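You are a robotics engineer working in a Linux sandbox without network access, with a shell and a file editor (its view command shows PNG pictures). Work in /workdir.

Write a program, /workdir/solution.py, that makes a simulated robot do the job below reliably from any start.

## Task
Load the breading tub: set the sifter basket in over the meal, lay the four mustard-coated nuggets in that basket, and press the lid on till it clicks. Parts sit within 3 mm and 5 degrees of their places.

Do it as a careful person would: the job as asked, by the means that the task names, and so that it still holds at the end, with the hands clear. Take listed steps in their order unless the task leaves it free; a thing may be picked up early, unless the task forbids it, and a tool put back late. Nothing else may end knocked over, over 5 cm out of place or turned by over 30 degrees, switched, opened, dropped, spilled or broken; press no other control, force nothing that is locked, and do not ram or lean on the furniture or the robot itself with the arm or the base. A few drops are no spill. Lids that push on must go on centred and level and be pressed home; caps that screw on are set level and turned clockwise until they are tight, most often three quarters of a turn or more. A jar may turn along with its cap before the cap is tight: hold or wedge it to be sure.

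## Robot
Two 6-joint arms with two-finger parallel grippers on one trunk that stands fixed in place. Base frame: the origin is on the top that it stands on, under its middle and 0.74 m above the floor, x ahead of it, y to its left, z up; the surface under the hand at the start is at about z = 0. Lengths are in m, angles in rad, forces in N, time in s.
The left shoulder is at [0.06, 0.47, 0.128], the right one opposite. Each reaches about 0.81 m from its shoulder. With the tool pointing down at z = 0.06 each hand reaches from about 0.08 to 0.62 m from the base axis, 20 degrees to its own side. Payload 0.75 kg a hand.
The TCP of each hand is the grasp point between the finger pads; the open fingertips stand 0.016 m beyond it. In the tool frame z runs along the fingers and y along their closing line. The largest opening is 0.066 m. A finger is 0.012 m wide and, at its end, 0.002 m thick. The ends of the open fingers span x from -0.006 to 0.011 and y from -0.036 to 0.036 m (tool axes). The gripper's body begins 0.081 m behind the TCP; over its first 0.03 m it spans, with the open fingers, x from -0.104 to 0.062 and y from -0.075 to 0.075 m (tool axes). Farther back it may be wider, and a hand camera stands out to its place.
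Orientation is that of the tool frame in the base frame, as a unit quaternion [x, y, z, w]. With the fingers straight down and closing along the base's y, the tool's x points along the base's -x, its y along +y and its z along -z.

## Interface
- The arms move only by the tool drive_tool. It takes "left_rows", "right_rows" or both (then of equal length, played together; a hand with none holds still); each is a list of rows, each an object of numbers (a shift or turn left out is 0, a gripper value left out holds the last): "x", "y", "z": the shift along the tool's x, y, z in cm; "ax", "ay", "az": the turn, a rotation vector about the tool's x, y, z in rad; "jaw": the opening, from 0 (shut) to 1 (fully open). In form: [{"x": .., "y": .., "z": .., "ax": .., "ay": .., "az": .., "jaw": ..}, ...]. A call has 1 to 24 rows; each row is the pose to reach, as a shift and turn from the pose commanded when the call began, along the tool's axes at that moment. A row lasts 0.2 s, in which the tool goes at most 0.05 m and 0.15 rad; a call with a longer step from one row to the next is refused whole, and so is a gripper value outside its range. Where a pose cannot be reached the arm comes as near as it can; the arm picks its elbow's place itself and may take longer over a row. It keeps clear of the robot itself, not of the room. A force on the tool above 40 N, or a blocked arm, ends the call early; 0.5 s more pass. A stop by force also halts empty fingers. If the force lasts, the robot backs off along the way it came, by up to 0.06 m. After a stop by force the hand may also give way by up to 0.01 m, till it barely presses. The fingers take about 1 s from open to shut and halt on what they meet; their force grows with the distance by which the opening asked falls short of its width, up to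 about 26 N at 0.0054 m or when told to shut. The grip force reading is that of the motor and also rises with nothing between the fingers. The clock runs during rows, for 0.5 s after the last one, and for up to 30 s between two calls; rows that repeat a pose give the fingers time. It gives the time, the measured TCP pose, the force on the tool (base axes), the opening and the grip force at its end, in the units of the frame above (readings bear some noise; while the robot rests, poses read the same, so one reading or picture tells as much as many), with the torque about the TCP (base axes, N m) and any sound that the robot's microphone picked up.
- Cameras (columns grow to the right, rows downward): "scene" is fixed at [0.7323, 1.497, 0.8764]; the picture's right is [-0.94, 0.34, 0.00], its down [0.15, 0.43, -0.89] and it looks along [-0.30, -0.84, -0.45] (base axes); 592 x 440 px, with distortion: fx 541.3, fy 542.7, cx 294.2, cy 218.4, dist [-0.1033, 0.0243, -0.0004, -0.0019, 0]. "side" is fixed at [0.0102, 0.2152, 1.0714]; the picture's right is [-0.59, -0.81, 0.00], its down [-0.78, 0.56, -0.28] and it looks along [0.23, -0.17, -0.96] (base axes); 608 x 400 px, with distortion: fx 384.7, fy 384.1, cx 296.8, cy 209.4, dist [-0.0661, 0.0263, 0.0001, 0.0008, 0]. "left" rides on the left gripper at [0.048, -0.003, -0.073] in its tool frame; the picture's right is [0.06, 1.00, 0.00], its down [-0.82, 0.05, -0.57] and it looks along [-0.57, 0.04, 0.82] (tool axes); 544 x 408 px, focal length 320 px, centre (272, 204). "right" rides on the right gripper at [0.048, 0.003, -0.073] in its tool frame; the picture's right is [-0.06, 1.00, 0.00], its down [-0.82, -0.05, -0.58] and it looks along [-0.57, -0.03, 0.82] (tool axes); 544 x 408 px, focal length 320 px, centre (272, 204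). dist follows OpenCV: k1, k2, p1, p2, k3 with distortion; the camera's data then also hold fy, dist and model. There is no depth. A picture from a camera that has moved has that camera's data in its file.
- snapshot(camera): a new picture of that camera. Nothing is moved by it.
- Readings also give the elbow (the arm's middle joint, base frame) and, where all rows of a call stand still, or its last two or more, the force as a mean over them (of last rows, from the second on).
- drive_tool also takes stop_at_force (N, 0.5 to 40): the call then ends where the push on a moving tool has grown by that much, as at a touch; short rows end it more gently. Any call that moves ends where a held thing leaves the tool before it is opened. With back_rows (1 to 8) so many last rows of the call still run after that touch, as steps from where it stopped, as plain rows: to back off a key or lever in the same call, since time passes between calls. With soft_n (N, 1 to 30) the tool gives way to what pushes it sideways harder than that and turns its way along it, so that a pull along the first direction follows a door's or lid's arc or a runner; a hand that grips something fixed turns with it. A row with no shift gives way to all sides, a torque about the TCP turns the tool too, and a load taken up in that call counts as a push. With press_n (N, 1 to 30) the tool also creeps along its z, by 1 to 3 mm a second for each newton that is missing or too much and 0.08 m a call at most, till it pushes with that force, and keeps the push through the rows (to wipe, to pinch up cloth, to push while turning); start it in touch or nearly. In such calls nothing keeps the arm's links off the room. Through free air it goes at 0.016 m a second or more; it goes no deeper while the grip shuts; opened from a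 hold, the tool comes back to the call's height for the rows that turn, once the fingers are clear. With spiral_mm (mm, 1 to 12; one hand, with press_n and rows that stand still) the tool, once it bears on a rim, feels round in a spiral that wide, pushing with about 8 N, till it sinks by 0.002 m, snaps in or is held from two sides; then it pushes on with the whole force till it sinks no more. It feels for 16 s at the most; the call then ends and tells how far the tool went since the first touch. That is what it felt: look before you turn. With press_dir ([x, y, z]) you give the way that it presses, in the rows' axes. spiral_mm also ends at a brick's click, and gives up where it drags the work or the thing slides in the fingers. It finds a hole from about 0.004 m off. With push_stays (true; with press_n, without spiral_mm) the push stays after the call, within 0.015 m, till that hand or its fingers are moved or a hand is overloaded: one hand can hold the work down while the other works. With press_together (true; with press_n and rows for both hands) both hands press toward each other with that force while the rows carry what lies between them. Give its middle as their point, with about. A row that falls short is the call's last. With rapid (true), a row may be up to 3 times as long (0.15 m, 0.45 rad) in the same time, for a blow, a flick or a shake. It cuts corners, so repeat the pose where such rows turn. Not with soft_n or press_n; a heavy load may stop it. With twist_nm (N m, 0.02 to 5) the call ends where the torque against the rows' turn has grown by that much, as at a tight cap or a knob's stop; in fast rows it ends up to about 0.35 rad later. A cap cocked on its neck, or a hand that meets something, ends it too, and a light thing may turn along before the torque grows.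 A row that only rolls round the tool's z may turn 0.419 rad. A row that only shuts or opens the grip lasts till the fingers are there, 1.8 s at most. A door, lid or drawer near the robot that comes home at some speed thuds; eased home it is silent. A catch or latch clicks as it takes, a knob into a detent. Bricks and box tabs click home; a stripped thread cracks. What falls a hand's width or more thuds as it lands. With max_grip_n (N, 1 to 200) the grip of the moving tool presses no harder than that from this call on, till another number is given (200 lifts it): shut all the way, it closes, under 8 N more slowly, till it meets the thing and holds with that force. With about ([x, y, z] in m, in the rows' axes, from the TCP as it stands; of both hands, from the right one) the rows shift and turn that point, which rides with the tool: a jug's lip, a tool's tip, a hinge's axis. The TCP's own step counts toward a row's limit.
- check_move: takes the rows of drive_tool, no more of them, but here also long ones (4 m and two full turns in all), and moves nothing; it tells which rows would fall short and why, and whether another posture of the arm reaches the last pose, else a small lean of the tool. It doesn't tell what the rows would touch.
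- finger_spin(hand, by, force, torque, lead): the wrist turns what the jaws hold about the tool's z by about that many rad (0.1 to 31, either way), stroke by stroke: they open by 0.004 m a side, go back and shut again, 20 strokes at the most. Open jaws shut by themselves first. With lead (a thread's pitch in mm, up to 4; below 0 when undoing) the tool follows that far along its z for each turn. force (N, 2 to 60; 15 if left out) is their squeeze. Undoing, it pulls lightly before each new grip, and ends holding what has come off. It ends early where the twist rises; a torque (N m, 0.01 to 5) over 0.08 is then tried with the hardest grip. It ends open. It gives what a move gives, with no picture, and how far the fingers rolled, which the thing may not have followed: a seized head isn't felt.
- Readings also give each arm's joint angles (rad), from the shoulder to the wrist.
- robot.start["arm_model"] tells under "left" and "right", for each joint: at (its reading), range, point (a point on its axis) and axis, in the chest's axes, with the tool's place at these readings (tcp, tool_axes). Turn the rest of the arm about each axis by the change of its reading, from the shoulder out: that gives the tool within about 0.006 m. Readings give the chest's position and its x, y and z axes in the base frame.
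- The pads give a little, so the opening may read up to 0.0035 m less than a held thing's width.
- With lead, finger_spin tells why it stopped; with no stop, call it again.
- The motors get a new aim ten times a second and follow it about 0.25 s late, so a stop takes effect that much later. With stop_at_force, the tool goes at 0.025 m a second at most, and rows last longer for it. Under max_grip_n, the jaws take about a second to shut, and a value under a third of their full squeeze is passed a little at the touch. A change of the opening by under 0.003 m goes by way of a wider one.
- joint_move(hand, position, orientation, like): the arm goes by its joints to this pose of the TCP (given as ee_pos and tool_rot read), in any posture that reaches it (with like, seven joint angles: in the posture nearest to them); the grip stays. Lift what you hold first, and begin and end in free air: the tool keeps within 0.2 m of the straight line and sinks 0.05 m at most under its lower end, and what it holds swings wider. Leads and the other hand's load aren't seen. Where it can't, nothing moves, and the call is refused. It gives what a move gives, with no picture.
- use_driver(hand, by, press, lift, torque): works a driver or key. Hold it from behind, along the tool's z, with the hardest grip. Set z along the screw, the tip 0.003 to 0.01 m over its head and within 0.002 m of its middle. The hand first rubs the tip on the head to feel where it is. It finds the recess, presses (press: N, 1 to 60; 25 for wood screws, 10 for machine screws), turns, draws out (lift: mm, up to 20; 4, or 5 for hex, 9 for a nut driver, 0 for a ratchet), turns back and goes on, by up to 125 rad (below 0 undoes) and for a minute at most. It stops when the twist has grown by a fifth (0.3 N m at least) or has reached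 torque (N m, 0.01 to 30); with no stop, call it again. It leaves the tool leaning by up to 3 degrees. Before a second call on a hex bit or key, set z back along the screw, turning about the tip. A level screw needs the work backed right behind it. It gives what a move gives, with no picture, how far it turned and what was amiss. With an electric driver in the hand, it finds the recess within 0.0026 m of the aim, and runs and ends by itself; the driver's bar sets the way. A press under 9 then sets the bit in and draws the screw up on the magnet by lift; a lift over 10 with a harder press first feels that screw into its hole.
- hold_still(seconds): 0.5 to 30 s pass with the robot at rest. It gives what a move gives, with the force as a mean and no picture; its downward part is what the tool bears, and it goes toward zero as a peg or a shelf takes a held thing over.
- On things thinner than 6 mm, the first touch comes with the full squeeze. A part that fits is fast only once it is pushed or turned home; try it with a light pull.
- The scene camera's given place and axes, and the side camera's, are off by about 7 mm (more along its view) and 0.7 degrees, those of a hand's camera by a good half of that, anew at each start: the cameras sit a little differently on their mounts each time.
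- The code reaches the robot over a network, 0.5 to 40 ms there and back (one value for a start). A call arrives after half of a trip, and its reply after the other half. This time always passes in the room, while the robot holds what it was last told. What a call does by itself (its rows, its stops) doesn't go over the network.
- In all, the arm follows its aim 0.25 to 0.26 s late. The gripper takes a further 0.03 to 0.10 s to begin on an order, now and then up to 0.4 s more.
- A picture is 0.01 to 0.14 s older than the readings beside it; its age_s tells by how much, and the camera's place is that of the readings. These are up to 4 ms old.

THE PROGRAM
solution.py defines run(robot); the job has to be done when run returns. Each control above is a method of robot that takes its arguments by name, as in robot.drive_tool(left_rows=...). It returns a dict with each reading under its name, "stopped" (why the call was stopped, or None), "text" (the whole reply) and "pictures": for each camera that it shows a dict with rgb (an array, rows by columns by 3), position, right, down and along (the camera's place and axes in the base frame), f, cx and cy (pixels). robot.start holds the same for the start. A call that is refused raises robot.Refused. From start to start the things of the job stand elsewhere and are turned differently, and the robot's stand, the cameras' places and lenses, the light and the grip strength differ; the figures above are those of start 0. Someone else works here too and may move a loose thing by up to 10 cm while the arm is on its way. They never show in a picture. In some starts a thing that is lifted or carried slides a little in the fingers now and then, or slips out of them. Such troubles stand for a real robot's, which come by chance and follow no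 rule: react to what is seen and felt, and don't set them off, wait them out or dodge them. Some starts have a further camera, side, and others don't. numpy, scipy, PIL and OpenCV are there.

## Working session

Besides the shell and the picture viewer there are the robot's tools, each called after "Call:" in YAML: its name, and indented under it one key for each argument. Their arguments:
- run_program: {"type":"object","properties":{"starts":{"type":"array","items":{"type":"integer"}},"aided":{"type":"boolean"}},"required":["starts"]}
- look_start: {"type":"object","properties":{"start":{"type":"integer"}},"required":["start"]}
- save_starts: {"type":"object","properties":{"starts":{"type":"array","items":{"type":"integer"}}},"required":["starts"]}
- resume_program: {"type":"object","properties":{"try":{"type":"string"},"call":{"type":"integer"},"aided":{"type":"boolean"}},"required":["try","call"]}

Start 0 reads:
time: 0.0
left_ee_pos: [0.348, 0.0557, 0.2248]
left_tool_rot: [0.004, 1.0, 0.01, -0.007]
left_wrist_force: [-0.1, 0.1, -0.4]
left_moment: [-0.02, -0.03, 0.0]
left_width: 0.0662
left_gripper_force: 0.1
left_joint angles: [0.963, 0.616, 0.0, 0.663, 0.002, 1.887, 0.956]
left_elbow: [0.1877, 0.2851, 0.3401]
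right_ee_pos: [0.3565, -0.2823, 0.2277]
right_tool_rot: [-0.003, 1.0, -0.005, -0.009]
right_wrist_force: [1.0, 0.3, -0.1]
right_moment: [-0.02, -0.05, 0.0]
right_width: 0.0662
right_gripper_force: 0.0
right_joint angles: [0.564, -0.016, 0.0, 1.592, 0.0, 1.587, 0.559]
right_elbow: [0.1073, -0.4418, 0.4283]
chest position: [0.0002, 0.0, 0.128]
chest axes: [[1.0, 0.0, 0.0], [0.0, 1.0, 0.0], [0.0, 0.0, 1.0]]
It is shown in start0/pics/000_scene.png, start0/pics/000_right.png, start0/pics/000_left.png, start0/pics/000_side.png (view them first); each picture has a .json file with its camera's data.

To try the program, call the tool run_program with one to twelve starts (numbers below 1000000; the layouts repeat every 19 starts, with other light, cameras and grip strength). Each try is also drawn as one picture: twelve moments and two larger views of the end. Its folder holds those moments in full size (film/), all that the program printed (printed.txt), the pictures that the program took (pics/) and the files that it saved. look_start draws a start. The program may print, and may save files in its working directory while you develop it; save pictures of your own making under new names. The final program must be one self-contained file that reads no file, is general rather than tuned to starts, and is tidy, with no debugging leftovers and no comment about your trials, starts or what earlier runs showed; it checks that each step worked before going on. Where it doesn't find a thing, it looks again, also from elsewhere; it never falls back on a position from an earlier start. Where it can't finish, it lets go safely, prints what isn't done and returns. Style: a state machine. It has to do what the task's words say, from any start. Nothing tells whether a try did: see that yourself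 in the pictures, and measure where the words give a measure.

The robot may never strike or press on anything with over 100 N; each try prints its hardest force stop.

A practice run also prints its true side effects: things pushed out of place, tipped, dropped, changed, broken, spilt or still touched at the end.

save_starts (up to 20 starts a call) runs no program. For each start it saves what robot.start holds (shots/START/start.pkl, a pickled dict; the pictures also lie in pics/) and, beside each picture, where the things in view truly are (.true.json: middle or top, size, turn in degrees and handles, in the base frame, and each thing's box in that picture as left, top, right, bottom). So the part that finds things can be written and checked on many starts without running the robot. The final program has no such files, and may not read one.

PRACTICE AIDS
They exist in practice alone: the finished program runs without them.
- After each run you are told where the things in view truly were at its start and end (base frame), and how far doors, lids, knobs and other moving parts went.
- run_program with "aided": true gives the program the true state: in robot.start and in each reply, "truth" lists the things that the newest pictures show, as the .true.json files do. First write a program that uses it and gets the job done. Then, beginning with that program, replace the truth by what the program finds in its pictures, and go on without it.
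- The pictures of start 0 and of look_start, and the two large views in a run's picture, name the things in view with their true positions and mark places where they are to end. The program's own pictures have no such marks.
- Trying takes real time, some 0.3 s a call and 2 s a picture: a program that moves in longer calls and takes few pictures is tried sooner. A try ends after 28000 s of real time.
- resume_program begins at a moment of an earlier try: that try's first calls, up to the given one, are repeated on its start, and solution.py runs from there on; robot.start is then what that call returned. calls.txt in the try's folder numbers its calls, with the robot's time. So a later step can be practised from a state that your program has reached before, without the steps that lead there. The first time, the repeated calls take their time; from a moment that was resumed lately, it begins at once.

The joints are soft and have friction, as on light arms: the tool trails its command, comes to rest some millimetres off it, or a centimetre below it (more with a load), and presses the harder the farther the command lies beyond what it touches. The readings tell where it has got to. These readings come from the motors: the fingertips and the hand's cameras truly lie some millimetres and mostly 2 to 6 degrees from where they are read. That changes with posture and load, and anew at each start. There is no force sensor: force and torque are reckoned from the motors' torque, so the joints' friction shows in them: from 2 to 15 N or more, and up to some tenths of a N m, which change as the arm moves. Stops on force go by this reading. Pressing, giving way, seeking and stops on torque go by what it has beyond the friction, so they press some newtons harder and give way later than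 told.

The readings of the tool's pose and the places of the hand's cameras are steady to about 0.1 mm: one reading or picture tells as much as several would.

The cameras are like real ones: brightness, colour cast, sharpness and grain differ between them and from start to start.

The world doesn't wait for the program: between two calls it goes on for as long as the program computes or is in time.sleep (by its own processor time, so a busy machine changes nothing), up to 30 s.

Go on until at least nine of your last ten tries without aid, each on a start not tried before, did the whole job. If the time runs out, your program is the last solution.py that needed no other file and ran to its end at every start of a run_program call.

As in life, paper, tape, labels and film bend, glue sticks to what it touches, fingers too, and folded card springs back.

```bash
cd /workdir; ls -laR . | head -50; cat start0/pics/*.json; nproc; python3 -V; python3 -c "import cv2, scipy, numpy; print(cv2.__version__, scipy.__version__, numpy.__version__)"; pip list 2>/dev/null
```

```text
.:
total 16
drwxr-xr-x  4 agent agent 4096 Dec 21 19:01 .
drwxr-xr-x 22 root  root  4096 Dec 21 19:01 ..
drwxr-xr-x  2 agent agent 4096 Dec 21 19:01 pics
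drwxr-xr-x  3 agent agent 4096 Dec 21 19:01 start0

./pics:
total 8
drwxr-xr-x 2 agent agent 4096 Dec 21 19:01 .
drwxr-xr-x 4 agent agent 4096 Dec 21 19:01 ..

./start0:
total 12
drwxr-xr-x 3 agent agent 4096 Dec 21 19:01 .
drwxr-xr-x 4 agent agent 4096 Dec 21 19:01 ..
drwxr-xr-x 2 agent agent 4096 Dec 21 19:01 pics

./start0/pics:
total 1220
drwxr-xr-x 2 agent agent   4096 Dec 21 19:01 .
drwxr-xr-x 3 agent agent   4096 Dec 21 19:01 ..
-rw-r--r-- 1 agent agent    197 Jan  1  1970 000_left.json
-rw-r--r-- 1 agent agent 261279 Jan  1  1970 000_left.png
-rw-r--r-- 1 agent agent    199 Jan  1  1970 000_right.json
-rw-r--r-- 1 agent agent 289814 Jan  1  1970 000_right.png
-rw-r--r-- 1 agent agent    277 Jan  1  1970 000_scene.json
-rw-r--r-- 1 agent agent 339993 Jan  1  1970 000_scene.png
-rw-r--r-- 1 agent agent    277 Jan  1  1970 000_side.json
-rw-r--r-- 1 agent agent 326119 Jan  1  1970 000_side.png
{"position": [0.3016, 0.0526, 0.2986], "right": [-0.0534, 0.9984, 0.0211], "down": [0.8248, 0.0322, 0.5646], "along": [0.563, 0.0475, -0.8251], "f": 320.5, "cx": 272.0, "cy": 204.0, "age_s": 0.021}{"position": [0.3096, -0.2792, 0.3017], "right": [0.055, 0.9984, -0.0108], "down": [0.8263, -0.0395, 0.562], "along": [0.5606, -0.0398, -0.8271], "f": 320.5, "cx": 272.0, "cy": 204.0, "age_s": 0.038}{"position": [0.7323, 1.497, 0.8764], "right": [-0.9421, 0.3353, 0.0], "down": [0.1516, 0.4261, -0.8919], "along": [-0.2991, -0.8403, -0.4522], "f": 541.3, "cx": 294.2, "cy": 218.4, "fy": 542.7, "dist": [-0.1033, 0.0243, -0.0004, -0.0019, 0], "model": "radial", "age_s": 0.093}{"position": [0.0102, 0.2152, 1.0714], "right": [-0.5873, -0.8094, 0.0], "down": [-0.7763, 0.5632, -0.2832], "along": [0.2292, -0.1663, -0.9591], "f": 384.7, "cx": 296.8, "cy": 209.4, "fy": 384.1, "dist": [-0.0661, 0.0263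, 0.0001, 0.0008, 0], "model": "radial", "age_s": 0.066}2
Python 3.13.15
4.12.0 1.16.1 2.3.5
```

View /workdir/start0/pics/000_scene.png

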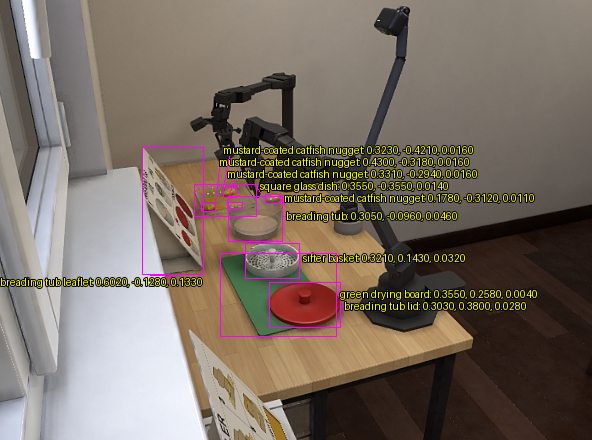

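View /workdir/start0/pics/000_right.png

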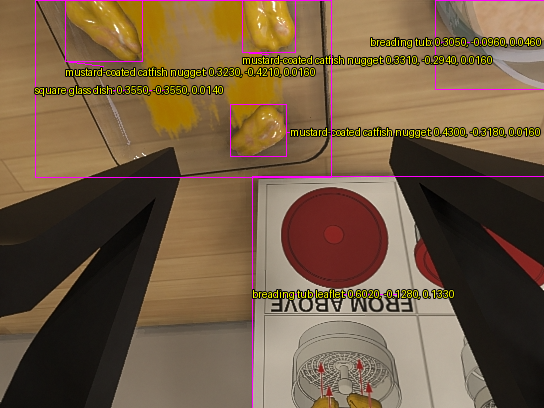

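View /workdir/start0/pics/000_left.png

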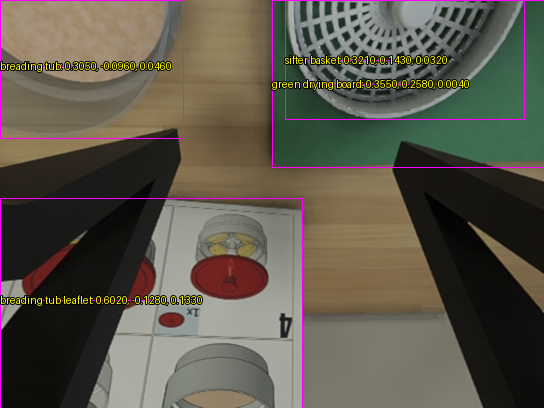

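View /workdir/start0/pics/000_side.png

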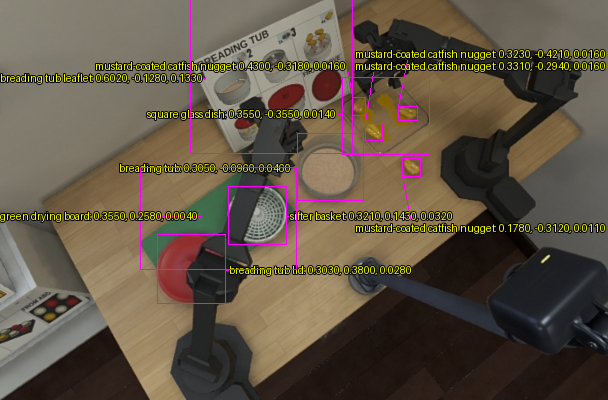

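Call:
save_starts:
  starts: [0,1,2,3,4,5,6,7,8,9,10,11,12,13,14,15,16,17,18]

```text
shots/0: start.pkl, pics/000_scene.true.json, pics/000_right.true.json, pics/000_left.true.json, pics/000_side.true.json
shots/1: start.pkl, pics/000_scene.true.json, pics/000_right.true.json, pics/000_left.true.json, pics/000_side.true.json
shots/2: start.pkl, pics/000_scene.true.json, pics/000_right.true.json, pics/000_left.true.json, pics/000_side.true.json
shots/3: start.pkl, pics/000_scene.true.json, pics/000_right.true.json, pics/000_left.true.json, pics/000_side.true.json
shots/4: start.pkl, pics/000_scene.true.json, pics/000_right.true.json, pics/000_left.true.json, pics/000_side.true.json
shots/5: start.pkl, pics/000_scene.true.json, pics/000_right.true.json, pics/000_left.true.json, pics/000_side.true.json
shots/6: start.pkl, pics/000_scene.true.json, pics/000_right.true.json, pics/000_left.true.json, pics/000_side.true.json
shots/7: start.pkl, pics/000_scene.true.json, pics/000_right.true.json, pics/000_left.true.json, pics/000_side.true.json
shots/8: start.pkl, pics/000_scene.true.json, pics/000_right.true.json, pics/000_left.true.json, pics/000_side.true.json
shots/9: start.pkl, pics/000_scene.true.json, pics/000_right.true.json, pics/000_left.true.json, pics/000_side.true.json
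shots/10: start.pkl, pics/000_scene.true.json, pics/000_right.true.json, pics/000_left.true.json, pics/000_side.true.json
shots/11: start.pkl, pics/000_scene.true.json, pics/000_right.true.json, pics/000_left.true.json, pics/000_side.true.json
shots/12: start.pkl, pics/000_scene.true.json, pics/000_right.true.json, pics/000_left.true.json, pics/000_side.true.json
shots/13: start.pkl, pics/000_scene.true.json, pics/000_right.true.json, pics/000_left.true.json, pics/000_side.true.json
shots/14: start.pkl, pics/000_scene.true.json, pics/000_right.true.json, pics/000_left.true.json, pics/000_side.true.json
shots/15: start.pkl, pics/000_scene.true.json, pics/000_right.true.json, pics/000_left.true.json, pics/000_side.true.json
shots/16: start.pkl, pics/000_scene.true.json, pics/000_right.true.json, pics/000_left.true.json, pics/000_side.true.json
shots/17: start.pkl, pics/000_scene.true.json, pics/000_right.true.json, pics/000_left.true.json, pics/000_side.true.json
shots/18: start.pkl, pics/000_scene.true.json, pics/000_right.true.json, pics/000_left.true.json, pics/000_side.true.json
```

```bash
cd /workdir; ls -R shots/0 shots/1; cat shots/0/pics/000_scene.true.json; python3 -c "
import pickle
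d=pickle.load(open('shots/0/start.pkl','rb'))
for k,v in d.items():
    if k=='pictures':
        for c,p in v.items():
            print(c,{a:(b if a!='rgb' else b.shape) for a,b in p.items()})
    else: print(k,repr(v))
"
```

```text
shots/0:
pics
start.pkl

shots/0/pics:
000_left.json
000_left.png
000_left.true.json
000_right.json
000_right.png
000_right.true.json
000_scene.json
000_scene.png
000_scene.true.json
000_side.json
000_side.png
000_side.true.json

shots/1:
pics
start.pkl

shots/1/pics:
000_left.json
000_left.png
000_left.true.json
000_right.json
000_right.png
000_right.true.json
000_scene.json
000_scene.png
000_scene.true.json
000_side.json
000_side.png
000_side.true.json
{"time_s": 0.0, "things": [{"name": "breading tub", "centre": [0.305, -0.096, 0.046], "size": [0.181, 0.181, 0.092], "yaw": -123.0, "tilt": 0, "foot_top_z": [0.0, 0.092], "box": [228, 196, 282, 241]}, {"name": "sifter basket", "centre": [0.321, 0.143, 0.032], "size": [0.165, 0.165, 0.048], "yaw": 89.0, "tilt": 0, "foot_top_z": [0.008, 0.056], "box": [245, 243, 299, 278]}, {"name": "mustard-coated catfish nugget", "centre": [0.331, -0.294, 0.016], "size": [0.036, 0.06, 0.021], "yaw": 100.0, "tilt": 0, "foot_top_z": [0.005, 0.026], "box": [227, 202, 242, 208]}, {"name": "mustard-coated catfish nugget", "centre": [0.178, -0.312, 0.011], "size": [0.036, 0.06, 0.021], "yaw": -85.0, "tilt": 0, "foot_top_z": [0.0, 0.021], "box": [265, 194, 280, 203]}, {"name": "mustard-coated catfish nugget", "centre": [0.43, -0.318, 0.016], "size": [0.036, 0.06, 0.021], "yaw": -147.0, "tilt": 0, "foot_top_z": [0.005, 0.026], "box": [201, 203, 215, 211]}, {"name": "mustard-coated catfish nugget", "centre": [0.323, -0.421, 0.016], "size": [0.036, 0.06, 0.021], "yaw": -59.0, "tilt": 0, "foot_top_z": [0.005, 0.026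], "box": [223, 187, 236, 197]}, {"name": "breading tub lid", "centre": [0.303, 0.38, 0.028], "size": [0.195, 0.195, 0.04], "yaw": -88.0, "tilt": 0, "foot_top_z": [0.008, 0.048], "box": [269, 282, 340, 327]}, {"name": "square glass dish", "centre": [0.355, -0.355, 0.014], "size": [0.21, 0.21, 0.028], "yaw": -90.0, "tilt": 0, "foot_top_z": [0.0, 0.028], "box": [194, 184, 256, 216]}, {"name": "green drying board", "centre": [0.355, 0.258, 0.004], "size": [0.41, 0.215, 0.008], "yaw": -88.0, "tilt": 0, "foot_top_z": [0.0, 0.008], "box": [220, 253, 336, 336]}, {"name": "breading tub leaflet", "centre": [0.602, -0.128, 0.133], "size": [0.42, 0.193, 0.265], "yaw": -96.0, "tilt": 0, "foot_top_z": [0.0, 0.265], "box": [142, 147, 203, 274]}]}stopped None
text 'time: 0.0\nleft_ee_pos: [0.348, 0.0557, 0.2248]\nleft_tool_rot: [0.004, 1.0, 0.01, -0.007]\nleft_wrist_force: [-0.1, 0.1, -0.4]\nleft_moment: [-0.02, -0.03, 0.0]\nleft_width: 0.0662\nleft_gripper_force: 0.1\nleft_joint angles: [0.963, 0.616, 0.0, 0.663, 0.002, 1.887, 0.956]\nleft_elbow: [0.1877, 0.2851, 0.3401]\nright_ee_pos: [0.3565, -0.2823, 0.2277]\nright_tool_rot: [-0.003, 1.0, -0.005, -0.009]\nright_wrist_force: [1.0, 0.3, -0.1]\nright_moment: [-0.02, -0.05, 0.0]\nright_width: 0.0662\nright_gripper_force: 0.0\nright_joint angles: [0.564, -0.016, 0.0, 1.592, 0.0, 1.587, 0.559]\nright_elbow: [0.1073, -0.4418, 0.4283]\nchest position: [0.0002, 0.0, 0.128]\nchest axes: [[1.0, 0.0, 0.0], [0.0, 1.0, 0.0], [0.0, 0.0, 1.0]]'
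time 0.0
left_ee_pos [0.348, 0.0557, 0.2248]
left_tool_rot [0.004, 1.0, 0.01, -0.007]
left_wrist_force [-0.1, 0.1, -0.4]
left_moment [-0.02, -0.03, 0.0]
left_width 0.0662
left_gripper_force 0.1
left_joint angles [0.963, 0.616, 0.0, 0.663, 0.002, 1.887, 0.956]
left_elbow [0.1877, 0.2851, 0.3401]
right_ee_pos [0.3565, -0.2823, 0.2277]
right_tool_rot [-0.003, 1.0, -0.005, -0.009]
right_wrist_force [1.0, 0.3, -0.1]
right_moment [-0.02, -0.05, 0.0]
right_width 0.0662
right_gripper_force 0.0
right_joint angles [0.564, -0.016, 0.0, 1.592, 0.0, 1.587, 0.559]
right_elbow [0.1073, -0.4418, 0.4283]
chest position [0.0002, 0.0, 0.128]
chest axes [[1.0, 0.0, 0.0], [0.0, 1.0, 0.0], [0.0, 0.0, 1.0]]
scene {'position': array([0.7323, 1.497 , 0.8764]), 'right': array([-0.9421,  0.3353,  0.    ]), 'down': array([ 0.1516,  0.4261, -0.8919]), 'along': array([-0.2991, -0.8403, -0.4522]), 'f': 541.3, 'cx': 294.2, 'cy': 218.4, 'fy': 542.7, 'dist': array([-0.1033,  0.0243, -0.0004, -0.0019,  0.    ]), 'model': 'radial', 'age_s': 0.093, 'rgb': (440, 592, 3)}
right {'position': array([ 0.3096, -0.2792,  0.3017]), 'right': array([ 0.055 ,  0.9984, -0.0108]), 'down': array([ 0.8263, -0.0395,  0.562 ]), 'along': array([ 0.5606, -0.0398, -0.8271]), 'f': 320.5, 'cx': 272.0, 'cy': 204.0, 'age_s': 0.038, 'rgb': (408, 544, 3)}
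left {'position': array([0.3016, 0.0526, 0.2986]), 'right': array([-0.0534,  0.9984,  0.0211]), 'down': array([0.8248, 0.0322, 0.5646]), 'along': array([ 0.563 ,  0.0475, -0.8251]), 'f': 320.5, 'cx': 272.0, 'cy': 204.0, 'age_s': 0.021, 'rgb': (408, 544, 3)}
side {'position': array([0.0102, 0.2152, 1.0714]), 'right': array([-0.5873, -0.8094,  0.    ]), 'down': array([-0.7763,  0.5632, -0.2832]), 'along': array([ 0.2292, -0.1663, -0.9591]), 'f': 384.7, 'cx': 296.8, 'cy': 209.4, 'fy': 384.1, 'dist': array([-0.0661,  0.0263,  0.0001,  0.0008,  0.    ]), 'model': 'radial', 'age_s': 0.066, 'rgb': (400, 608, 3)}
arm_model {'left': {'at': [0.96325, 0.61628, 0.0, 0.66357, 0.00087, 1.88635, 0.95627], 'range': [[-3.05433, 3.05433], [-1.81514, 1.22173], [0.0, 0.0], [0.03491, 3.10669], [-3.05433, 3.05433], [-1.8326, 2.19911], [-3.05433, 3.05433]], 'point': [[0.06, 0.47, -0.048], [0.06, 0.47, 0.0], [0.06, 0.47, 0.0], [0.1867, 0.2877, 0.2104], [0.2961, 0.1304, 0.2678], [0.3508, 0.0518, 0.2965], [0.3493, 0.0539, 0.1918]], 'axis': [[0.0, 0.0, -1.0], [0.821, 0.5709, 0.0], [0.0, 0.0, 0.0], [0.821, 0.5709, 0.0], [-0.5469, 0.7865, -0.2869], [0.8211, 0.5707, -0.0008], [0.0148, -0.0198, 0.9997]], 'slides': [False, False, False, False, False, False, False], 'tcp': [0.3479, 0.0557, 0.0968], 'tool_axes': [[-0.9999, 0.0063, 0.0141], [0.0066, 0.9998, 0.0197], [-0.014, 0.0198, -0.9997]]}, 'right': {'at': [0.56409, -0.01553, 0.0, 1.59157, 0.00052, 1.58633, 0.55868], 'range': [[-3.05433, 3.05433], [-1.81514, 1.22173], [0.0, 0.0], [0.03491, 3.10669], [-3.05433, 3.05433], [-1.8326, 2.19911], [-3.05433, 3.05433]], 'point': [[0.06, -0.47, -0.048], [0.06, -0.47, 0.0], [0.06, -0.47, 0.0], [0.1064, -0.4407, 0.3009], [0.2754, -0.3338, 0.2999], [0.3599, -0.2803, 0.2994], [0.358, -0.2814, 0.1946]], 'axis': [[0.0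, 0.0, 1.0], [-0.5346, 0.8451, 0.0], [0.0, 0.0, 0.0], [-0.5346, 0.8451, 0.0], [0.8451, 0.5346, -0.0052], [-0.5346, 0.8451, 0.0005], [-0.0178, -0.0107, -0.9998]], 'slides': [False, False, False, False, False, False, False], 'tcp': [0.3564, -0.2824, 0.0997], 'tool_axes': [[-0.9998, -0.0045, 0.0171], [-0.0046, 0.9999, -0.0106], [-0.017, -0.0107, -0.9998]]}}
```

```bash
cd /workdir; cat > /tmp/ov.py <<'E'
import pickle, json, glob, numpy as np, cv2
def things(s):
    T={}
    for f in sorted(glob.glob(f'shots/{s}/pics/*.true.json')):
        for t in json.load(open(f))['things']:
            T[(t['name'],tuple(t['centre']))]=t
    return list(T.values())
for s in range(19):
    d=pickle.load(open(f'shots/{s}/start.pkl','rb'))
    print('---',s,list(d['pictures']),d['left_ee_pos'],d['right_ee_pos'],d['arm_model']['left']['point'][1],d['chest position'], d['pictures']['scene']['position'], d['pictures']['scene']['rgb'].shape, d['pictures'].get('side',{}).get('position'))
    for t in sorted(things(s),key=lambda t:t['name']):
        print('   ',t['name'],t['centre'],t['size'],t['yaw'],t['tilt'],t['foot_top_z'], {k:v for k,v in t.items() if k not in('name','centre','size','yaw','tilt','foot_top_z','box')})
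E
python3 /tmp/ov.py
```

```text
--- 0 ['scene', 'right', 'left', 'side'] [0.348, 0.0557, 0.2248] [0.3565, -0.2823, 0.2277] [0.06, 0.47, 0.0] [0.0002, 0.0, 0.128] [0.7323 1.497  0.8764] (440, 592, 3) [0.0102 0.2152 1.0714]
    breading tub [0.305, -0.096, 0.046] [0.181, 0.181, 0.092] -123.0 0 [0.0, 0.092] {}
    breading tub leaflet [0.602, -0.128, 0.133] [0.42, 0.193, 0.265] -96.0 0 [0.0, 0.265] {}
    breading tub lid [0.303, 0.38, 0.028] [0.195, 0.195, 0.04] -88.0 0 [0.008, 0.048] {}
    green drying board [0.355, 0.258, 0.004] [0.41, 0.215, 0.008] -88.0 0 [0.0, 0.008] {}
    mustard-coated catfish nugget [0.331, -0.294, 0.016] [0.036, 0.06, 0.021] 100.0 0 [0.005, 0.026] {}
    mustard-coated catfish nugget [0.178, -0.312, 0.011] [0.036, 0.06, 0.021] -85.0 0 [0.0, 0.021] {}
    mustard-coated catfish nugget [0.43, -0.318, 0.016] [0.036, 0.06, 0.021] -147.0 0 [0.005, 0.026] {}
    mustard-coated catfish nugget [0.323, -0.421, 0.016] [0.036, 0.06, 0.021] -59.0 0 [0.005, 0.026] {}
    sifter basket [0.321, 0.143, 0.032] [0.165, 0.165, 0.048] 89.0 0 [0.008, 0.056] {}
    square glass dish [0.355, -0.355, 0.014] [0.21, 0.21, 0.028] -90.0 0 [0.0, 0.028] {}
--- 1 ['scene', 'right', 'left', 'side'] [0.3222, 0.1448, 0.2772] [0.3313, -0.1194, 0.2627] [0.06, 0.47, 0.0] [-0.0, 0.0001, 0.1281] [-0.3605 -0.6035  0.4596] (440, 592, 3) [-0.1327 -0.1292  1.4763]
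    breading tub [0.355, 0.016, 0.046] [0.181, 0.181, 0.092] -85.0 0 [0.0, 0.092] {}
    breading tub leaflet [0.601, -0.009, 0.133] [0.42, 0.193, 0.265] -89.0 0 [0.0, 0.265] {}
    breading tub lid [0.321, 0.54, 0.027] [0.195, 0.195, 0.04] 15.0 4 [-0.002, 0.055] {}
    green drying board [0.358, 0.366, 0.004] [0.41, 0.215, 0.008] -94.0 0 [0.0, 0.008] {}
    mustard-coated catfish nugget [0.224, -0.234, 0.011] [0.036, 0.06, 0.021] 118.0 0 [0.0, 0.021] {}
    mustard-coated catfish nugget [0.491, -0.277, 0.011] [0.036, 0.06, 0.021] 32.0 0 [0.0, 0.021] {}
    mustard-coated catfish nugget [0.394, -0.196, 0.016] [0.036, 0.06, 0.021] 2.0 0 [0.005, 0.026] {}
    mustard-coated catfish nugget [0.401, -0.121, 0.011] [0.036, 0.06, 0.021] -92.0 0 [0.0, 0.021] {}
    sifter basket [0.236, 0.258, 0.032] [0.165, 0.165, 0.048] 127.0 5 [-0.003, 0.066] {}
    square glass dish [0.355, -0.255, 0.014] [0.21, 0.21, 0.028] -90.0 0 [0.0, 0.028] {}
--- 2 ['scene', 'right', 'left', 'side'] [0.3509, 0.0365, 0.2247] [0.3176, -0.2723, 0.2984] [0.06, 0.47, 0.0] [0.0, -0.0001, 0.1281] [-0.6732  0.9597  0.5929] (440, 592, 3) [-0.1592  0.0394  1.1612]
    breading tub [0.314, -0.112, 0.046] [0.181, 0.181, 0.092] 70.0 0 [0.0, 0.092] {}
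    breading tub leaflet [0.617, 0.039, 0.133] [0.42, 0.193, 0.265] -88.0 0 [0.0, 0.265] {}
    breading tub lid [0.311, 0.404, 0.027] [0.195, 0.195, 0.04] 104.0 4 [-0.002, 0.056] {}
    green drying board [0.373, 0.244, 0.004] [0.41, 0.215, 0.008] -87.0 0 [0.0, 0.008] {}
    mustard-coated catfish nugget [0.229, -0.341, 0.011] [0.036, 0.06, 0.021] -5.0 0 [0.0, 0.021] {}
    mustard-coated catfish nugget [0.448, -0.525, 0.011] [0.036, 0.06, 0.021] -154.0 0 [0.0, 0.021] {}
    mustard-coated catfish nugget [0.332, -0.302, 0.016] [0.036, 0.06, 0.021] -60.0 0 [0.005, 0.026] {}
    mustard-coated catfish nugget [0.333, -0.4, 0.016] [0.036, 0.06, 0.021] 176.0 0 [0.005, 0.026] {}
    sifter basket [0.291, 0.159, 0.032] [0.165, 0.165, 0.048] 10.0 0 [0.008, 0.056] {}
    square glass dish [0.355, -0.355, 0.014] [0.21, 0.21, 0.028] -90.0 0 [0.0, 0.028] {}
--- 3 ['scene', 'right', 'left', 'side'] [0.3484, 0.0509, 0.2249] [0.3085, -0.282, 0.2479] [0.06, 0.47, 0.0] [0.0001, 0.0001, 0.1281] [0.2807 1.0108 0.4258] (440, 592, 3) [-0.5749  2.094   0.5294]
    breading tub [0.386, -0.116, 0.046] [0.181, 0.181, 0.092] 73.0 0 [0.0, 0.092] {}
    breading tub leaflet [0.615, -0.095, 0.133] [0.42, 0.193, 0.265] -90.0 0 [0.0, 0.265] {}
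    breading tub lid [0.313, 0.417, 0.026] [0.195, 0.195, 0.04] 141.0 4 [-0.002, 0.054] {}
    green drying board [0.359, 0.241, 0.004] [0.41, 0.215, 0.008] -91.0 0 [0.0, 0.008] {}
    mustard-coated catfish nugget [0.29, -0.283, 0.016] [0.036, 0.06, 0.021] 58.0 0 [0.005, 0.026] {}
    mustard-coated catfish nugget [0.294, -0.361, 0.016] [0.036, 0.06, 0.021] 0.0 0 [0.005, 0.026] {}
    mustard-coated catfish nugget [0.383, -0.487, 0.011] [0.036, 0.06, 0.021] 7.0 0 [0.0, 0.021] {}
    mustard-coated catfish nugget [0.475, -0.284, 0.011] [0.036, 0.06, 0.021] 172.0 0 [0.0, 0.021] {}
    sifter basket [0.363, 0.121, 0.032] [0.165, 0.165, 0.048] 164.0 0 [0.008, 0.056] {}
    square glass dish [0.355, -0.355, 0.014] [0.21, 0.21, 0.028] -90.0 0 [0.0, 0.028] {}
--- 4 ['scene', 'right', 'left', 'side'] [0.3348, 0.1108, 0.2255] [0.3004, -0.1861, 0.2666] [0.06, 0.47, 0.0] [-0.0, 0.0002, 0.1278] [-0.8178  1.3398  0.8185] (440, 592, 3) [ 0.1162 -0.0191  1.1955]
    breading tub [0.208, -0.096, 0.046] [0.181, 0.181, 0.092] -154.0 0 [0.0, 0.092] {}
    breading tub leaflet [0.617, -0.083, 0.133] [0.42, 0.193, 0.265] -89.0 0 [0.0, 0.265] {}
    breading tub lid [0.419, 0.457, 0.027] [0.195, 0.195, 0.04] 30.0 4 [-0.002, 0.056] {}
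    green drying board [0.369, 0.284, 0.004] [0.41, 0.215, 0.008] -94.0 0 [0.0, 0.008] {}
    mustard-coated catfish nugget [0.346, -0.402, 0.016] [0.036, 0.06, 0.021] -102.0 0 [0.005, 0.026] {}
    mustard-coated catfish nugget [0.49, -0.365, 0.011] [0.036, 0.06, 0.021] 126.0 0 [0.0, 0.021] {}
    mustard-coated catfish nugget [0.458, -0.096, 0.011] [0.036, 0.06, 0.021] 3.0 0 [0.0, 0.021] {}
    mustard-coated catfish nugget [0.221, -0.297, 0.011] [0.036, 0.06, 0.021] -73.0 0 [0.0, 0.021] {}
    sifter basket [0.317, 0.171, 0.032] [0.165, 0.165, 0.048] 25.0 0 [0.008, 0.056] {}
    square glass dish [0.355, -0.355, 0.014] [0.21, 0.21, 0.028] -90.0 0 [0.0, 0.028] {}
--- 5 ['scene', 'right', 'left', 'side'] [0.342, 0.0872, 0.2243] [0.3407, -0.2412, 0.2264] [0.06, 0.47, 0.0] [-0.0002, 0.0001, 0.1279] [-0.1743  0.8767  0.524 ] (440, 592, 3) [-0.1241 -0.3597  1.4866]
    breading tub [0.355, -0.095, 0.046] [0.181, 0.181, 0.092] -90.0 0 [0.0, 0.092] {}
    breading tub leaflet [0.599, -0.118, 0.133] [0.42, 0.193, 0.265] -90.0 0 [0.0, 0.265] {}
    breading tub lid [0.281, 0.382, 0.027] [0.195, 0.195, 0.04] 54.0 4 [0.0, 0.055] {}
    green drying board [0.351, 0.247, 0.004] [0.41, 0.215, 0.008] -87.0 0 [0.0, 0.008] {}
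    mustard-coated catfish nugget [0.326, -0.225, 0.011] [0.036, 0.06, 0.021] 73.0 0 [0.0, 0.021] {}
    mustard-coated catfish nugget [0.502, -0.506, 0.011] [0.036, 0.06, 0.021] -167.0 0 [0.0, 0.021] {}
    mustard-coated catfish nugget [0.291, -0.319, 0.016] [0.036, 0.06, 0.021] 41.0 0 [0.005, 0.026] {}
    mustard-coated catfish nugget [0.311, -0.501, 0.011] [0.036, 0.06, 0.021] -160.0 0 [0.0, 0.021] {}
    sifter basket [0.308, 0.122, 0.032] [0.165, 0.165, 0.048] 91.0 0 [0.008, 0.056] {}
    square glass dish [0.355, -0.355, 0.014] [0.21, 0.21, 0.028] -90.0 0 [0.0, 0.028] {}
--- 6 ['scene', 'right', 'left', 'side'] [0.3069, 0.1769, 0.2853] [0.3309, -0.1212, 0.2262] [0.06, 0.47, 0.0] [-0.0001, 0.0, 0.1281] [-0.5114  1.1939  0.435 ] (440, 592, 3) [-0.1531  0.1843  1.4744]
    breading tub [0.309, -0.083, 0.046] [0.181, 0.181, 0.092] 3.0 0 [0.0, 0.092] {}
    breading tub leaflet [0.552, 0.058, 0.133] [0.42, 0.193, 0.265] -90.0 0 [0.0, 0.265] {}
    breading tub lid [0.285, 0.46, 0.028] [0.195, 0.195, 0.04] 61.0 0 [0.008, 0.048] {}
    green drying board [0.305, 0.327, 0.004] [0.41, 0.215, 0.008] -89.0 0 [0.0, 0.008] {}
    mustard-coated catfish nugget [0.153, 0.033, 0.011] [0.036, 0.06, 0.021] -15.0 0 [0.0, 0.021] {}
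    mustard-coated catfish nugget [0.236, -0.29, 0.016] [0.036, 0.06, 0.021] 50.0 0 [0.005, 0.026] {}
    mustard-coated catfish nugget [0.309, -0.261, 0.016] [0.036, 0.06, 0.021] 16.0 0 [0.005, 0.026] {}
    mustard-coated catfish nugget [0.178, -0.388, 0.011] [0.036, 0.06, 0.021] 17.0 0 [0.0, 0.021] {}
    sifter basket [0.246, 0.191, 0.032] [0.165, 0.165, 0.048] -173.0 0 [0.008, 0.056] {}
    square glass dish [0.305, -0.305, 0.014] [0.21, 0.21, 0.028] -90.0 0 [0.0, 0.028] {}
--- 7 ['scene', 'right', 'left', 'side'] [0.3236, 0.1418, 0.2256] [0.3194, -0.1484, 0.2255] [0.06, 0.47, 0.0] [-0.0001, 0.0001, 0.1278] [-0.409  -0.4944  0.4625] (440, 592, 3) [-0.1364  0.391   1.4042]
    breading tub [0.351, 0.019, 0.046] [0.181, 0.181, 0.092] -80.0 0 [0.0, 0.092] {}
    breading tub leaflet [0.601, 0.097, 0.133] [0.42, 0.193, 0.265] -97.0 0 [0.0, 0.265] {}
    breading tub lid [0.315, 0.483, 0.028] [0.195, 0.195, 0.04] -111.0 0 [0.008, 0.048] {}
    green drying board [0.342, 0.358, 0.004] [0.41, 0.215, 0.008] -92.0 0 [0.0, 0.008] {}
    mustard-coated catfish nugget [0.348, -0.208, 0.016] [0.036, 0.06, 0.021] 32.0 0 [0.005, 0.026] {}
    mustard-coated catfish nugget [0.15, -0.121, 0.011] [0.036, 0.06, 0.021] 46.0 0 [0.0, 0.021] {}
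    mustard-coated catfish nugget [0.235, -0.319, 0.011] [0.036, 0.06, 0.021] -175.0 0 [0.0, 0.021] {}
    mustard-coated catfish nugget [0.49, -0.232, 0.011] [0.036, 0.06, 0.021] -180.0 0 [0.0, 0.021] {}
    sifter basket [0.336, 0.231, 0.032] [0.165, 0.165, 0.048] 177.0 0 [0.008, 0.056] {}
    square glass dish [0.355, -0.255, 0.014] [0.21, 0.21, 0.028] -90.0 0 [0.0, 0.028] {}
--- 8 ['scene', 'right', 'left', 'side'] [0.3412, 0.0892, 0.2256] [0.3645, -0.2022, 0.2269] [0.06, 0.47, 0.0] [-0.0002, -0.0, 0.1279] [-0.8062  0.9595  0.5707] (440, 592, 3) [0.3236 0.3649 1.171 ]
    breading tub [0.275, -0.061, 0.046] [0.181, 0.181, 0.092] -8.0 0 [0.0, 0.092] {}
    breading tub leaflet [0.558, -0.047, 0.133] [0.42, 0.193, 0.265] -89.0 0 [0.0, 0.265] {}
    breading tub lid [0.33, 0.469, 0.028] [0.195, 0.195, 0.04] -170.0 0 [0.008, 0.048] {}
    green drying board [0.319, 0.318, 0.004] [0.41, 0.215, 0.008] -85.0 0 [0.0, 0.008] {}
    mustard-coated catfish nugget [0.12, -0.236, 0.011] [0.036, 0.06, 0.021] 75.0 0 [0.0, 0.021] {}
    mustard-coated catfish nugget [0.359, -0.248, 0.016] [0.036, 0.06, 0.021] -92.0 0 [0.005, 0.026] {}
    mustard-coated catfish nugget [0.442, -0.329, 0.011] [0.036, 0.06, 0.021] 14.0 0 [0.0, 0.021] {}
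    mustard-coated catfish nugget [0.334, -0.471, 0.011] [0.036, 0.06, 0.021] -72.0 0 [0.0, 0.021] {}
    sifter basket [0.232, 0.19, 0.032] [0.165, 0.165, 0.048] -17.0 0 [0.008, 0.056] {}
    square glass dish [0.305, -0.305, 0.014] [0.21, 0.21, 0.028] -90.0 0 [0.0, 0.028] {}
--- 9 ['scene', 'right', 'left', 'side'] [0.3372, 0.1029, 0.2259] [0.3009, -0.1857, 0.2791] [0.06, 0.47, 0.0] [0.0001, -0.0002, 0.1281] [-0.1109  0.3697  1.4317] (440, 592, 3) [ 0.0618 -0.1884  1.1044]
    breading tub [0.299, -0.031, 0.046] [0.181, 0.181, 0.092] -177.0 0 [0.0, 0.092] {}
    breading tub leaflet [0.602, 0.017, 0.133] [0.42, 0.193, 0.265] -90.0 0 [0.0, 0.265] {}
    breading tub lid [0.318, 0.442, 0.028] [0.195, 0.195, 0.04] -48.0 5 [-0.001, 0.056] {}
    green drying board [0.355, 0.29, 0.004] [0.41, 0.215, 0.008] -90.0 0 [0.0, 0.008] {}
    mustard-coated catfish nugget [0.495, -0.28, 0.011] [0.036, 0.06, 0.021] 36.0 0 [0.0, 0.021] {}
    mustard-coated catfish nugget [0.365, -0.38, 0.016] [0.036, 0.06, 0.021] 94.0 0 [0.005, 0.026] {}
    mustard-coated catfish nugget [0.26, -0.178, 0.011] [0.036, 0.06, 0.021] -61.0 0 [0.0, 0.021] {}
    mustard-coated catfish nugget [0.202, -0.309, 0.011] [0.036, 0.06, 0.021] 165.0 0 [0.0, 0.021] {}
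    sifter basket [0.258, 0.168, 0.032] [0.165, 0.165, 0.048] -95.0 0 [0.008, 0.056] {}
    square glass dish [0.355, -0.305, 0.014] [0.21, 0.21, 0.028] -90.0 0 [0.0, 0.028] {}
--- 10 ['scene', 'right', 'left', 'side'] [0.3461, 0.0674, 0.2255] [0.3491, -0.2287, 0.2266] [0.06, 0.47, 0.0] [0.0, -0.0002, 0.1279] [-0.3551  0.8224  0.583 ] (440, 592, 3) [-0.1352  0.1879  1.139 ]
    breading tub [0.397, -0.022, 0.046] [0.181, 0.181, 0.092] 84.0 0 [0.0, 0.092] {}
    breading tub leaflet [0.61, -0.026, 0.133] [0.42, 0.193, 0.265] -90.0 0 [0.0, 0.265] {}
    breading tub lid [0.383, 0.447, 0.028] [0.195, 0.195, 0.04] -79.0 0 [0.008, 0.048] {}
    green drying board [0.362, 0.303, 0.004] [0.41, 0.215, 0.008] -89.0 0 [0.0, 0.008] {}
    mustard-coated catfish nugget [0.36, -0.359, 0.016] [0.036, 0.06, 0.021] -35.0 0 [0.005, 0.026] {}
    mustard-coated catfish nugget [0.281, -0.354, 0.016] [0.036, 0.06, 0.021] 16.0 0 [0.005, 0.026] {}
    mustard-coated catfish nugget [0.181, -0.319, 0.011] [0.036, 0.06, 0.021] 136.0 0 [0.0, 0.021] {}
    mustard-coated catfish nugget [0.499, -0.348, 0.011] [0.036, 0.06, 0.021] -16.0 0 [0.0, 0.021] {}
    sifter basket [0.394, 0.216, 0.032] [0.165, 0.165, 0.048] -107.0 0 [0.008, 0.056] {}
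    square glass dish [0.355, -0.305, 0.014] [0.21, 0.21, 0.028] -90.0 0 [0.0, 0.028] {}
--- 11 ['scene', 'right', 'left', 'side'] [0.3369, 0.1045, 0.2256] [0.3134, -0.1613, 0.2272] [0.06, 0.47, 0.0] [-0.0, -0.0001, 0.1281] [-0.4519  0.8177  0.3864] (440, 592, 3) [0.1427 0.1993 1.2147]
    breading tub [0.191, -0.105, 0.046] [0.181, 0.181, 0.092] -66.0 0 [0.0, 0.092] {}
    breading tub leaflet [0.607, -0.123, 0.133] [0.42, 0.193, 0.265] -87.0 0 [0.0, 0.265] {}
    breading tub lid [0.314, 0.42, 0.027] [0.195, 0.195, 0.04] 61.0 4 [-0.002, 0.056] {}
    green drying board [0.35, 0.257, 0.004] [0.41, 0.215, 0.008] -94.0 0 [0.0, 0.008] {}
    mustard-coated catfish nugget [0.443, -0.201, 0.011] [0.036, 0.06, 0.021] -130.0 0 [0.0, 0.021] {}
    mustard-coated catfish nugget [0.19, -0.353, 0.011] [0.036, 0.06, 0.021] 134.0 0 [0.0, 0.021] {}
    mustard-coated catfish nugget [0.413, -0.071, 0.011] [0.036, 0.06, 0.021] 164.0 0 [0.0, 0.021] {}
    mustard-coated catfish nugget [0.493, -0.403, 0.011] [0.036, 0.06, 0.021] 89.0 0 [0.0, 0.021] {}
    sifter basket [0.343, 0.152, 0.032] [0.165, 0.165, 0.048] -94.0 0 [0.008, 0.056] {}
    square glass dish [0.355, -0.355, 0.014] [0.21, 0.21, 0.028] -90.0 0 [0.0, 0.028] {}
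--- 12 ['scene', 'right', 'left', 'side'] [0.3476, 0.0613, 0.2251] [0.2844, -0.2103, 0.2863] [0.06, 0.47, 0.0] [0.0, -0.0, 0.1281] [-0.2213  0.8736  0.5329] (440, 592, 3) [-0.108  -0.1848  1.1602]
    breading tub [0.232, -0.132, 0.046] [0.181, 0.181, 0.092] -177.0 0 [0.0, 0.092] {}
    breading tub leaflet [0.561, -0.103, 0.133] [0.42, 0.193, 0.265] -85.0 0 [0.0, 0.265] {}
    breading tub lid [0.333, 0.425, 0.027] [0.195, 0.195, 0.04] -138.0 4 [-0.002, 0.055] {}
    green drying board [0.3, 0.246, 0.004] [0.41, 0.215, 0.008] -88.0 0 [0.0, 0.008] {}
    mustard-coated catfish nugget [0.451, -0.376, 0.011] [0.036, 0.06, 0.021] -93.0 0 [0.0, 0.021] {}
    mustard-coated catfish nugget [0.312, -0.531, 0.011] [0.036, 0.06, 0.021] -138.0 0 [0.0, 0.021] {}
    mustard-coated catfish nugget [0.376, -0.19, 0.011] [0.036, 0.06, 0.021] -7.0 0 [0.0, 0.021] {}
    mustard-coated catfish nugget [0.175, -0.354, 0.011] [0.036, 0.06, 0.021] -35.0 0 [0.0, 0.021] {}
    sifter basket [0.271, 0.155, 0.032] [0.165, 0.165, 0.048] 85.0 0 [0.008, 0.056] {}
    square glass dish [0.305, -0.355, 0.014] [0.21, 0.21, 0.028] -90.0 0 [0.0, 0.028] {}
--- 13 ['scene', 'right', 'left', 'side'] [0.4126, 0.3049, 0.2269] [0.349, -0.0435, 0.2251] [0.06, 0.47, 0.0] [0.0002, -0.0, 0.1278] [0.1293 0.9932 0.583 ] (440, 592, 3) [ 0.0452 -0.0352  1.149 ]
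    breading tub [0.264, 0.024, 0.046] [0.181, 0.181, 0.092] -178.0 0 [0.0, 0.092] {}
    breading tub leaflet [0.607, -0.099, 0.133] [0.42, 0.193, 0.265] -89.0 0 [0.0, 0.265] {}
    breading tub lid [0.343, 0.49, 0.028] [0.195, 0.195, 0.04] 11.0 0 [0.008, 0.048] {}
    green drying board [0.347, 0.345, 0.004] [0.41, 0.215, 0.008] -90.0 0 [0.0, 0.008] {}
    mustard-coated catfish nugget [0.283, -0.108, 0.011] [0.036, 0.06, 0.021] -80.0 0 [0.0, 0.021] {}
    mustard-coated catfish nugget [0.221, -0.324, 0.011] [0.036, 0.06, 0.021] 159.0 0 [0.0, 0.021] {}
    mustard-coated catfish nugget [0.411, 0.04, 0.011] [0.036, 0.06, 0.021] -76.0 0 [0.0, 0.021] {}
    mustard-coated catfish nugget [0.325, -0.386, 0.011] [0.036, 0.06, 0.021] 59.0 0 [0.0, 0.021] {}
    sifter basket [0.232, 0.269, 0.031] [0.165, 0.165, 0.048] -1.0 5 [0.0, 0.063] {}
    square glass dish [0.355, -0.255, 0.014] [0.21, 0.21, 0.028] -90.0 0 [0.0, 0.028] {}
--- 14 ['scene', 'right', 'left', 'side'] [0.3362, 0.1052, 0.2261] [0.2888, -0.2042, 0.2928] [0.06, 0.47, 0.0] [-0.0001, -0.0, 0.128] [-0.9497  1.7917  0.9995] (440, 592, 3) [ 0.4354 -0.1328  1.23  ]
    breading tub [0.254, -0.102, 0.046] [0.181, 0.181, 0.092] 154.0 0 [0.0, 0.092] {}
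    breading tub leaflet [0.612, -0.12, 0.133] [0.42, 0.193, 0.265] -91.0 0 [0.0, 0.265] {}
    breading tub lid [0.368, 0.454, 0.028] [0.195, 0.195, 0.04] -94.0 0 [0.008, 0.048] {}
    green drying board [0.353, 0.264, 0.004] [0.41, 0.215, 0.008] -90.0 0 [0.0, 0.008] {}
    mustard-coated catfish nugget [0.295, -0.286, 0.016] [0.036, 0.06, 0.021] 121.0 0 [0.005, 0.026] {}
    mustard-coated catfish nugget [0.419, -0.532, 0.011] [0.036, 0.06, 0.021] 42.0 0 [0.0, 0.021] {}
    mustard-coated catfish nugget [0.453, -0.203, 0.011] [0.036, 0.06, 0.021] 88.0 0 [0.0, 0.021] {}
    mustard-coated catfish nugget [0.326, -0.422, 0.016] [0.036, 0.06, 0.021] -139.0 0 [0.005, 0.026] {}
    sifter basket [0.379, 0.245, 0.032] [0.165, 0.165, 0.048] -90.0 0 [0.008, 0.056] {}
    square glass dish [0.355, -0.355, 0.014] [0.21, 0.21, 0.028] -90.0 0 [0.0, 0.028] {}
--- 15 ['scene', 'right', 'left', 'side'] [0.3386, 0.0998, 0.2466] [0.343, -0.239, 0.2638] [0.06, 0.47, 0.0] [-0.0001, -0.0001, 0.1279] [-0.4969  1.148   0.5689] (440, 592, 3) [-0.0699  0.0771  1.1637]
    breading tub [0.332, -0.094, 0.046] [0.181, 0.181, 0.092] 83.0 0 [0.0, 0.092] {}
    breading tub leaflet [0.566, -0.086, 0.133] [0.42, 0.193, 0.265] -92.0 0 [0.0, 0.265] {}
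    breading tub lid [0.325, 0.422, 0.028] [0.195, 0.195, 0.04] -127.0 0 [0.008, 0.048] {}
    green drying board [0.299, 0.283, 0.004] [0.41, 0.215, 0.008] -86.0 0 [0.0, 0.008] {}
    mustard-coated catfish nugget [0.153, -0.056, 0.011] [0.036, 0.06, 0.021] 115.0 0 [0.0, 0.021] {}
    mustard-coated catfish nugget [0.3, -0.293, 0.016] [0.036, 0.06, 0.021] -111.0 0 [0.005, 0.026] {}
    mustard-coated catfish nugget [0.447, -0.385, 0.011] [0.036, 0.06, 0.021] 172.0 0 [0.0, 0.021] {}
    mustard-coated catfish nugget [0.179, -0.447, 0.011] [0.036, 0.06, 0.021] -175.0 0 [0.0, 0.021] {}
    sifter basket [0.213, 0.147, 0.032] [0.165, 0.165, 0.048] -75.0 0 [0.008, 0.056] {}
    square glass dish [0.305, -0.355, 0.014] [0.21, 0.21, 0.028] -90.0 0 [0.0, 0.028] {}
--- 16 ['scene', 'right', 'left', 'side'] [0.3435, 0.0784, 0.2253] [0.3017, -0.1838, 0.2686] [0.06, 0.47, 0.0] [0.0, -0.0001, 0.1279] [-0.3847  0.8681  0.4019] (440, 592, 3) [-0.2077  0.2375  1.4909]
    breading tub [0.271, -0.066, 0.046] [0.181, 0.181, 0.092] 173.0 0 [0.0, 0.092] {}
    breading tub leaflet [0.567, -0.014, 0.133] [0.42, 0.193, 0.265] -88.0 0 [0.0, 0.265] {}
    breading tub lid [0.306, 0.486, 0.028] [0.195, 0.195, 0.04] -68.0 0 [0.008, 0.048] {}
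    green drying board [0.311, 0.324, 0.004] [0.41, 0.215, 0.008] -84.0 0 [0.0, 0.008] {}
    mustard-coated catfish nugget [0.265, -0.263, 0.016] [0.036, 0.06, 0.021] -82.0 0 [0.005, 0.026] {}
    mustard-coated catfish nugget [0.38, -0.442, 0.011] [0.036, 0.06, 0.021] -74.0 0 [0.0, 0.021] {}
    mustard-coated catfish nugget [0.288, -0.343, 0.016] [0.036, 0.06, 0.021] -50.0 0 [0.005, 0.026] {}
    mustard-coated catfish nugget [0.171, -0.233, 0.011] [0.036, 0.06, 0.021] 94.0 0 [0.0, 0.021] {}
    sifter basket [0.224, 0.175, 0.032] [0.165, 0.165, 0.048] 17.0 0 [0.008, 0.056] {}
    square glass dish [0.305, -0.305, 0.014] [0.21, 0.21, 0.028] -90.0 0 [0.0, 0.028] {}
--- 17 ['scene', 'right', 'left', 'side'] [0.2871, 0.0168, 0.2246] [0.3813, -0.3769, 0.2647] [0.06, 0.47, 0.0] [0.0002, -0.0001, 0.1279] [0.6719 0.8403 0.601 ] (440, 592, 3) [0.0431 0.0893 1.1856]
    breading tub [0.257, -0.101, 0.046] [0.181, 0.181, 0.092] 12.0 0 [0.0, 0.092] {}
    breading tub leaflet [0.612, -0.042, 0.133] [0.42, 0.193, 0.265] -95.0 0 [0.0, 0.265] {}
    breading tub lid [0.301, 0.398, 0.028] [0.195, 0.195, 0.04] 92.0 0 [0.008, 0.048] {}
    green drying board [0.336, 0.267, 0.004] [0.41, 0.215, 0.008] -80.0 0 [0.0, 0.008] {}
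    mustard-coated catfish nugget [0.405, -0.383, 0.016] [0.036, 0.06, 0.021] 84.0 0 [0.005, 0.026] {}
    mustard-coated catfish nugget [0.469, -0.473, 0.011] [0.036, 0.06, 0.021] 157.0 0 [0.0, 0.021] {}
    mustard-coated catfish nugget [0.3, -0.348, 0.016] [0.036, 0.06, 0.021] 95.0 0 [0.005, 0.026] {}
    mustard-coated catfish nugget [0.485, -0.382, 0.011] [0.036, 0.06, 0.021] 90.0 0 [0.0, 0.021] {}
    sifter basket [0.318, 0.125, 0.032] [0.165, 0.165, 0.048] 8.0 0 [0.008, 0.056] {}
    square glass dish [0.353, -0.366, 0.014] [0.21, 0.21, 0.028] -91.0 0 [0.0, 0.028] {}
--- 18 ['scene', 'right', 'left', 'side'] [0.3386, 0.0999, 0.2256] [0.2706, -0.0977, 0.282] [0.06, 0.47, 0.0] [-0.0001, -0.0001, 0.1281] [0.3675 1.4854 0.5878] (440, 592, 3) [-0.2906  0.796   0.847 ]
    breading tub [0.313, -0.029, 0.046] [0.181, 0.181, 0.092] 4.0 0 [0.0, 0.092] {}
    breading tub leaflet [0.555, 0.015, 0.133] [0.42, 0.193, 0.265] -87.0 0 [0.0, 0.265] {}
    breading tub lid [0.348, 0.53, 0.027] [0.195, 0.195, 0.04] -39.0 4 [-0.002, 0.055] {}
    green drying board [0.309, 0.339, 0.004] [0.41, 0.215, 0.008] -93.0 0 [0.0, 0.008] {}
    mustard-coated catfish nugget [0.177, -0.283, 0.011] [0.036, 0.06, 0.021] -177.0 0 [0.0, 0.021] {}
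    mustard-coated catfish nugget [0.181, -0.15, 0.011] [0.036, 0.06, 0.021] 170.0 0 [0.0, 0.021] {}
    mustard-coated catfish nugget [0.367, -0.233, 0.016] [0.036, 0.06, 0.021] 0.0 0 [0.005, 0.026] {}
    mustard-coated catfish nugget [0.443, -0.295, 0.011] [0.036, 0.06, 0.021] 34.0 0 [0.0, 0.021] {}
    sifter basket [0.304, 0.234, 0.032] [0.165, 0.165, 0.048] -93.0 0 [0.008, 0.056] {}
    square glass dish [0.305, -0.255, 0.014] [0.21, 0.21, 0.028] -90.0 0 [0.0, 0.028] {}
```

```bash
cd /workdir; mkdir -p tmp; cat > /tmp/mont.py <<'E'
import pickle, json, glob, numpy as np, cv2
for cam in ['scene','side','left','right']:
    ims=[]
    for s in range(19):
        d=pickle.load(open(f'shots/{s}/start.pkl','rb'))
        if cam in d['pictures']:
            im=d['pictures'][cam]['rgb'][:,:,::-1].copy()
            im=cv2.resize(im,(592,440))
            cv2.putText(im,str(s),(5,25),0,0.8,(0,255,255),2)
            ims.append(im)
    while len(ims)%9: ims.append(np.zeros_like(ims[0]))
    for k in range(len(ims)//9):
        m=np.vstack([np.hstack(ims[9*k+3*r:9*k+3*r+3]) for r in range(3)])
        cv2.imwrite(f'tmp/m_{cam}_{k}.png',m)
E
python3 /tmp/mont.py; ls tmp
```

```text
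m_left_0.png
m_left_1.png
m_left_2.png
m_right_0.png
m_right_1.png
m_right_2.png
m_scene_0.png
m_scene_1.png
m_scene_2.png
m_side_0.png
m_side_1.png
m_side_2.png
```

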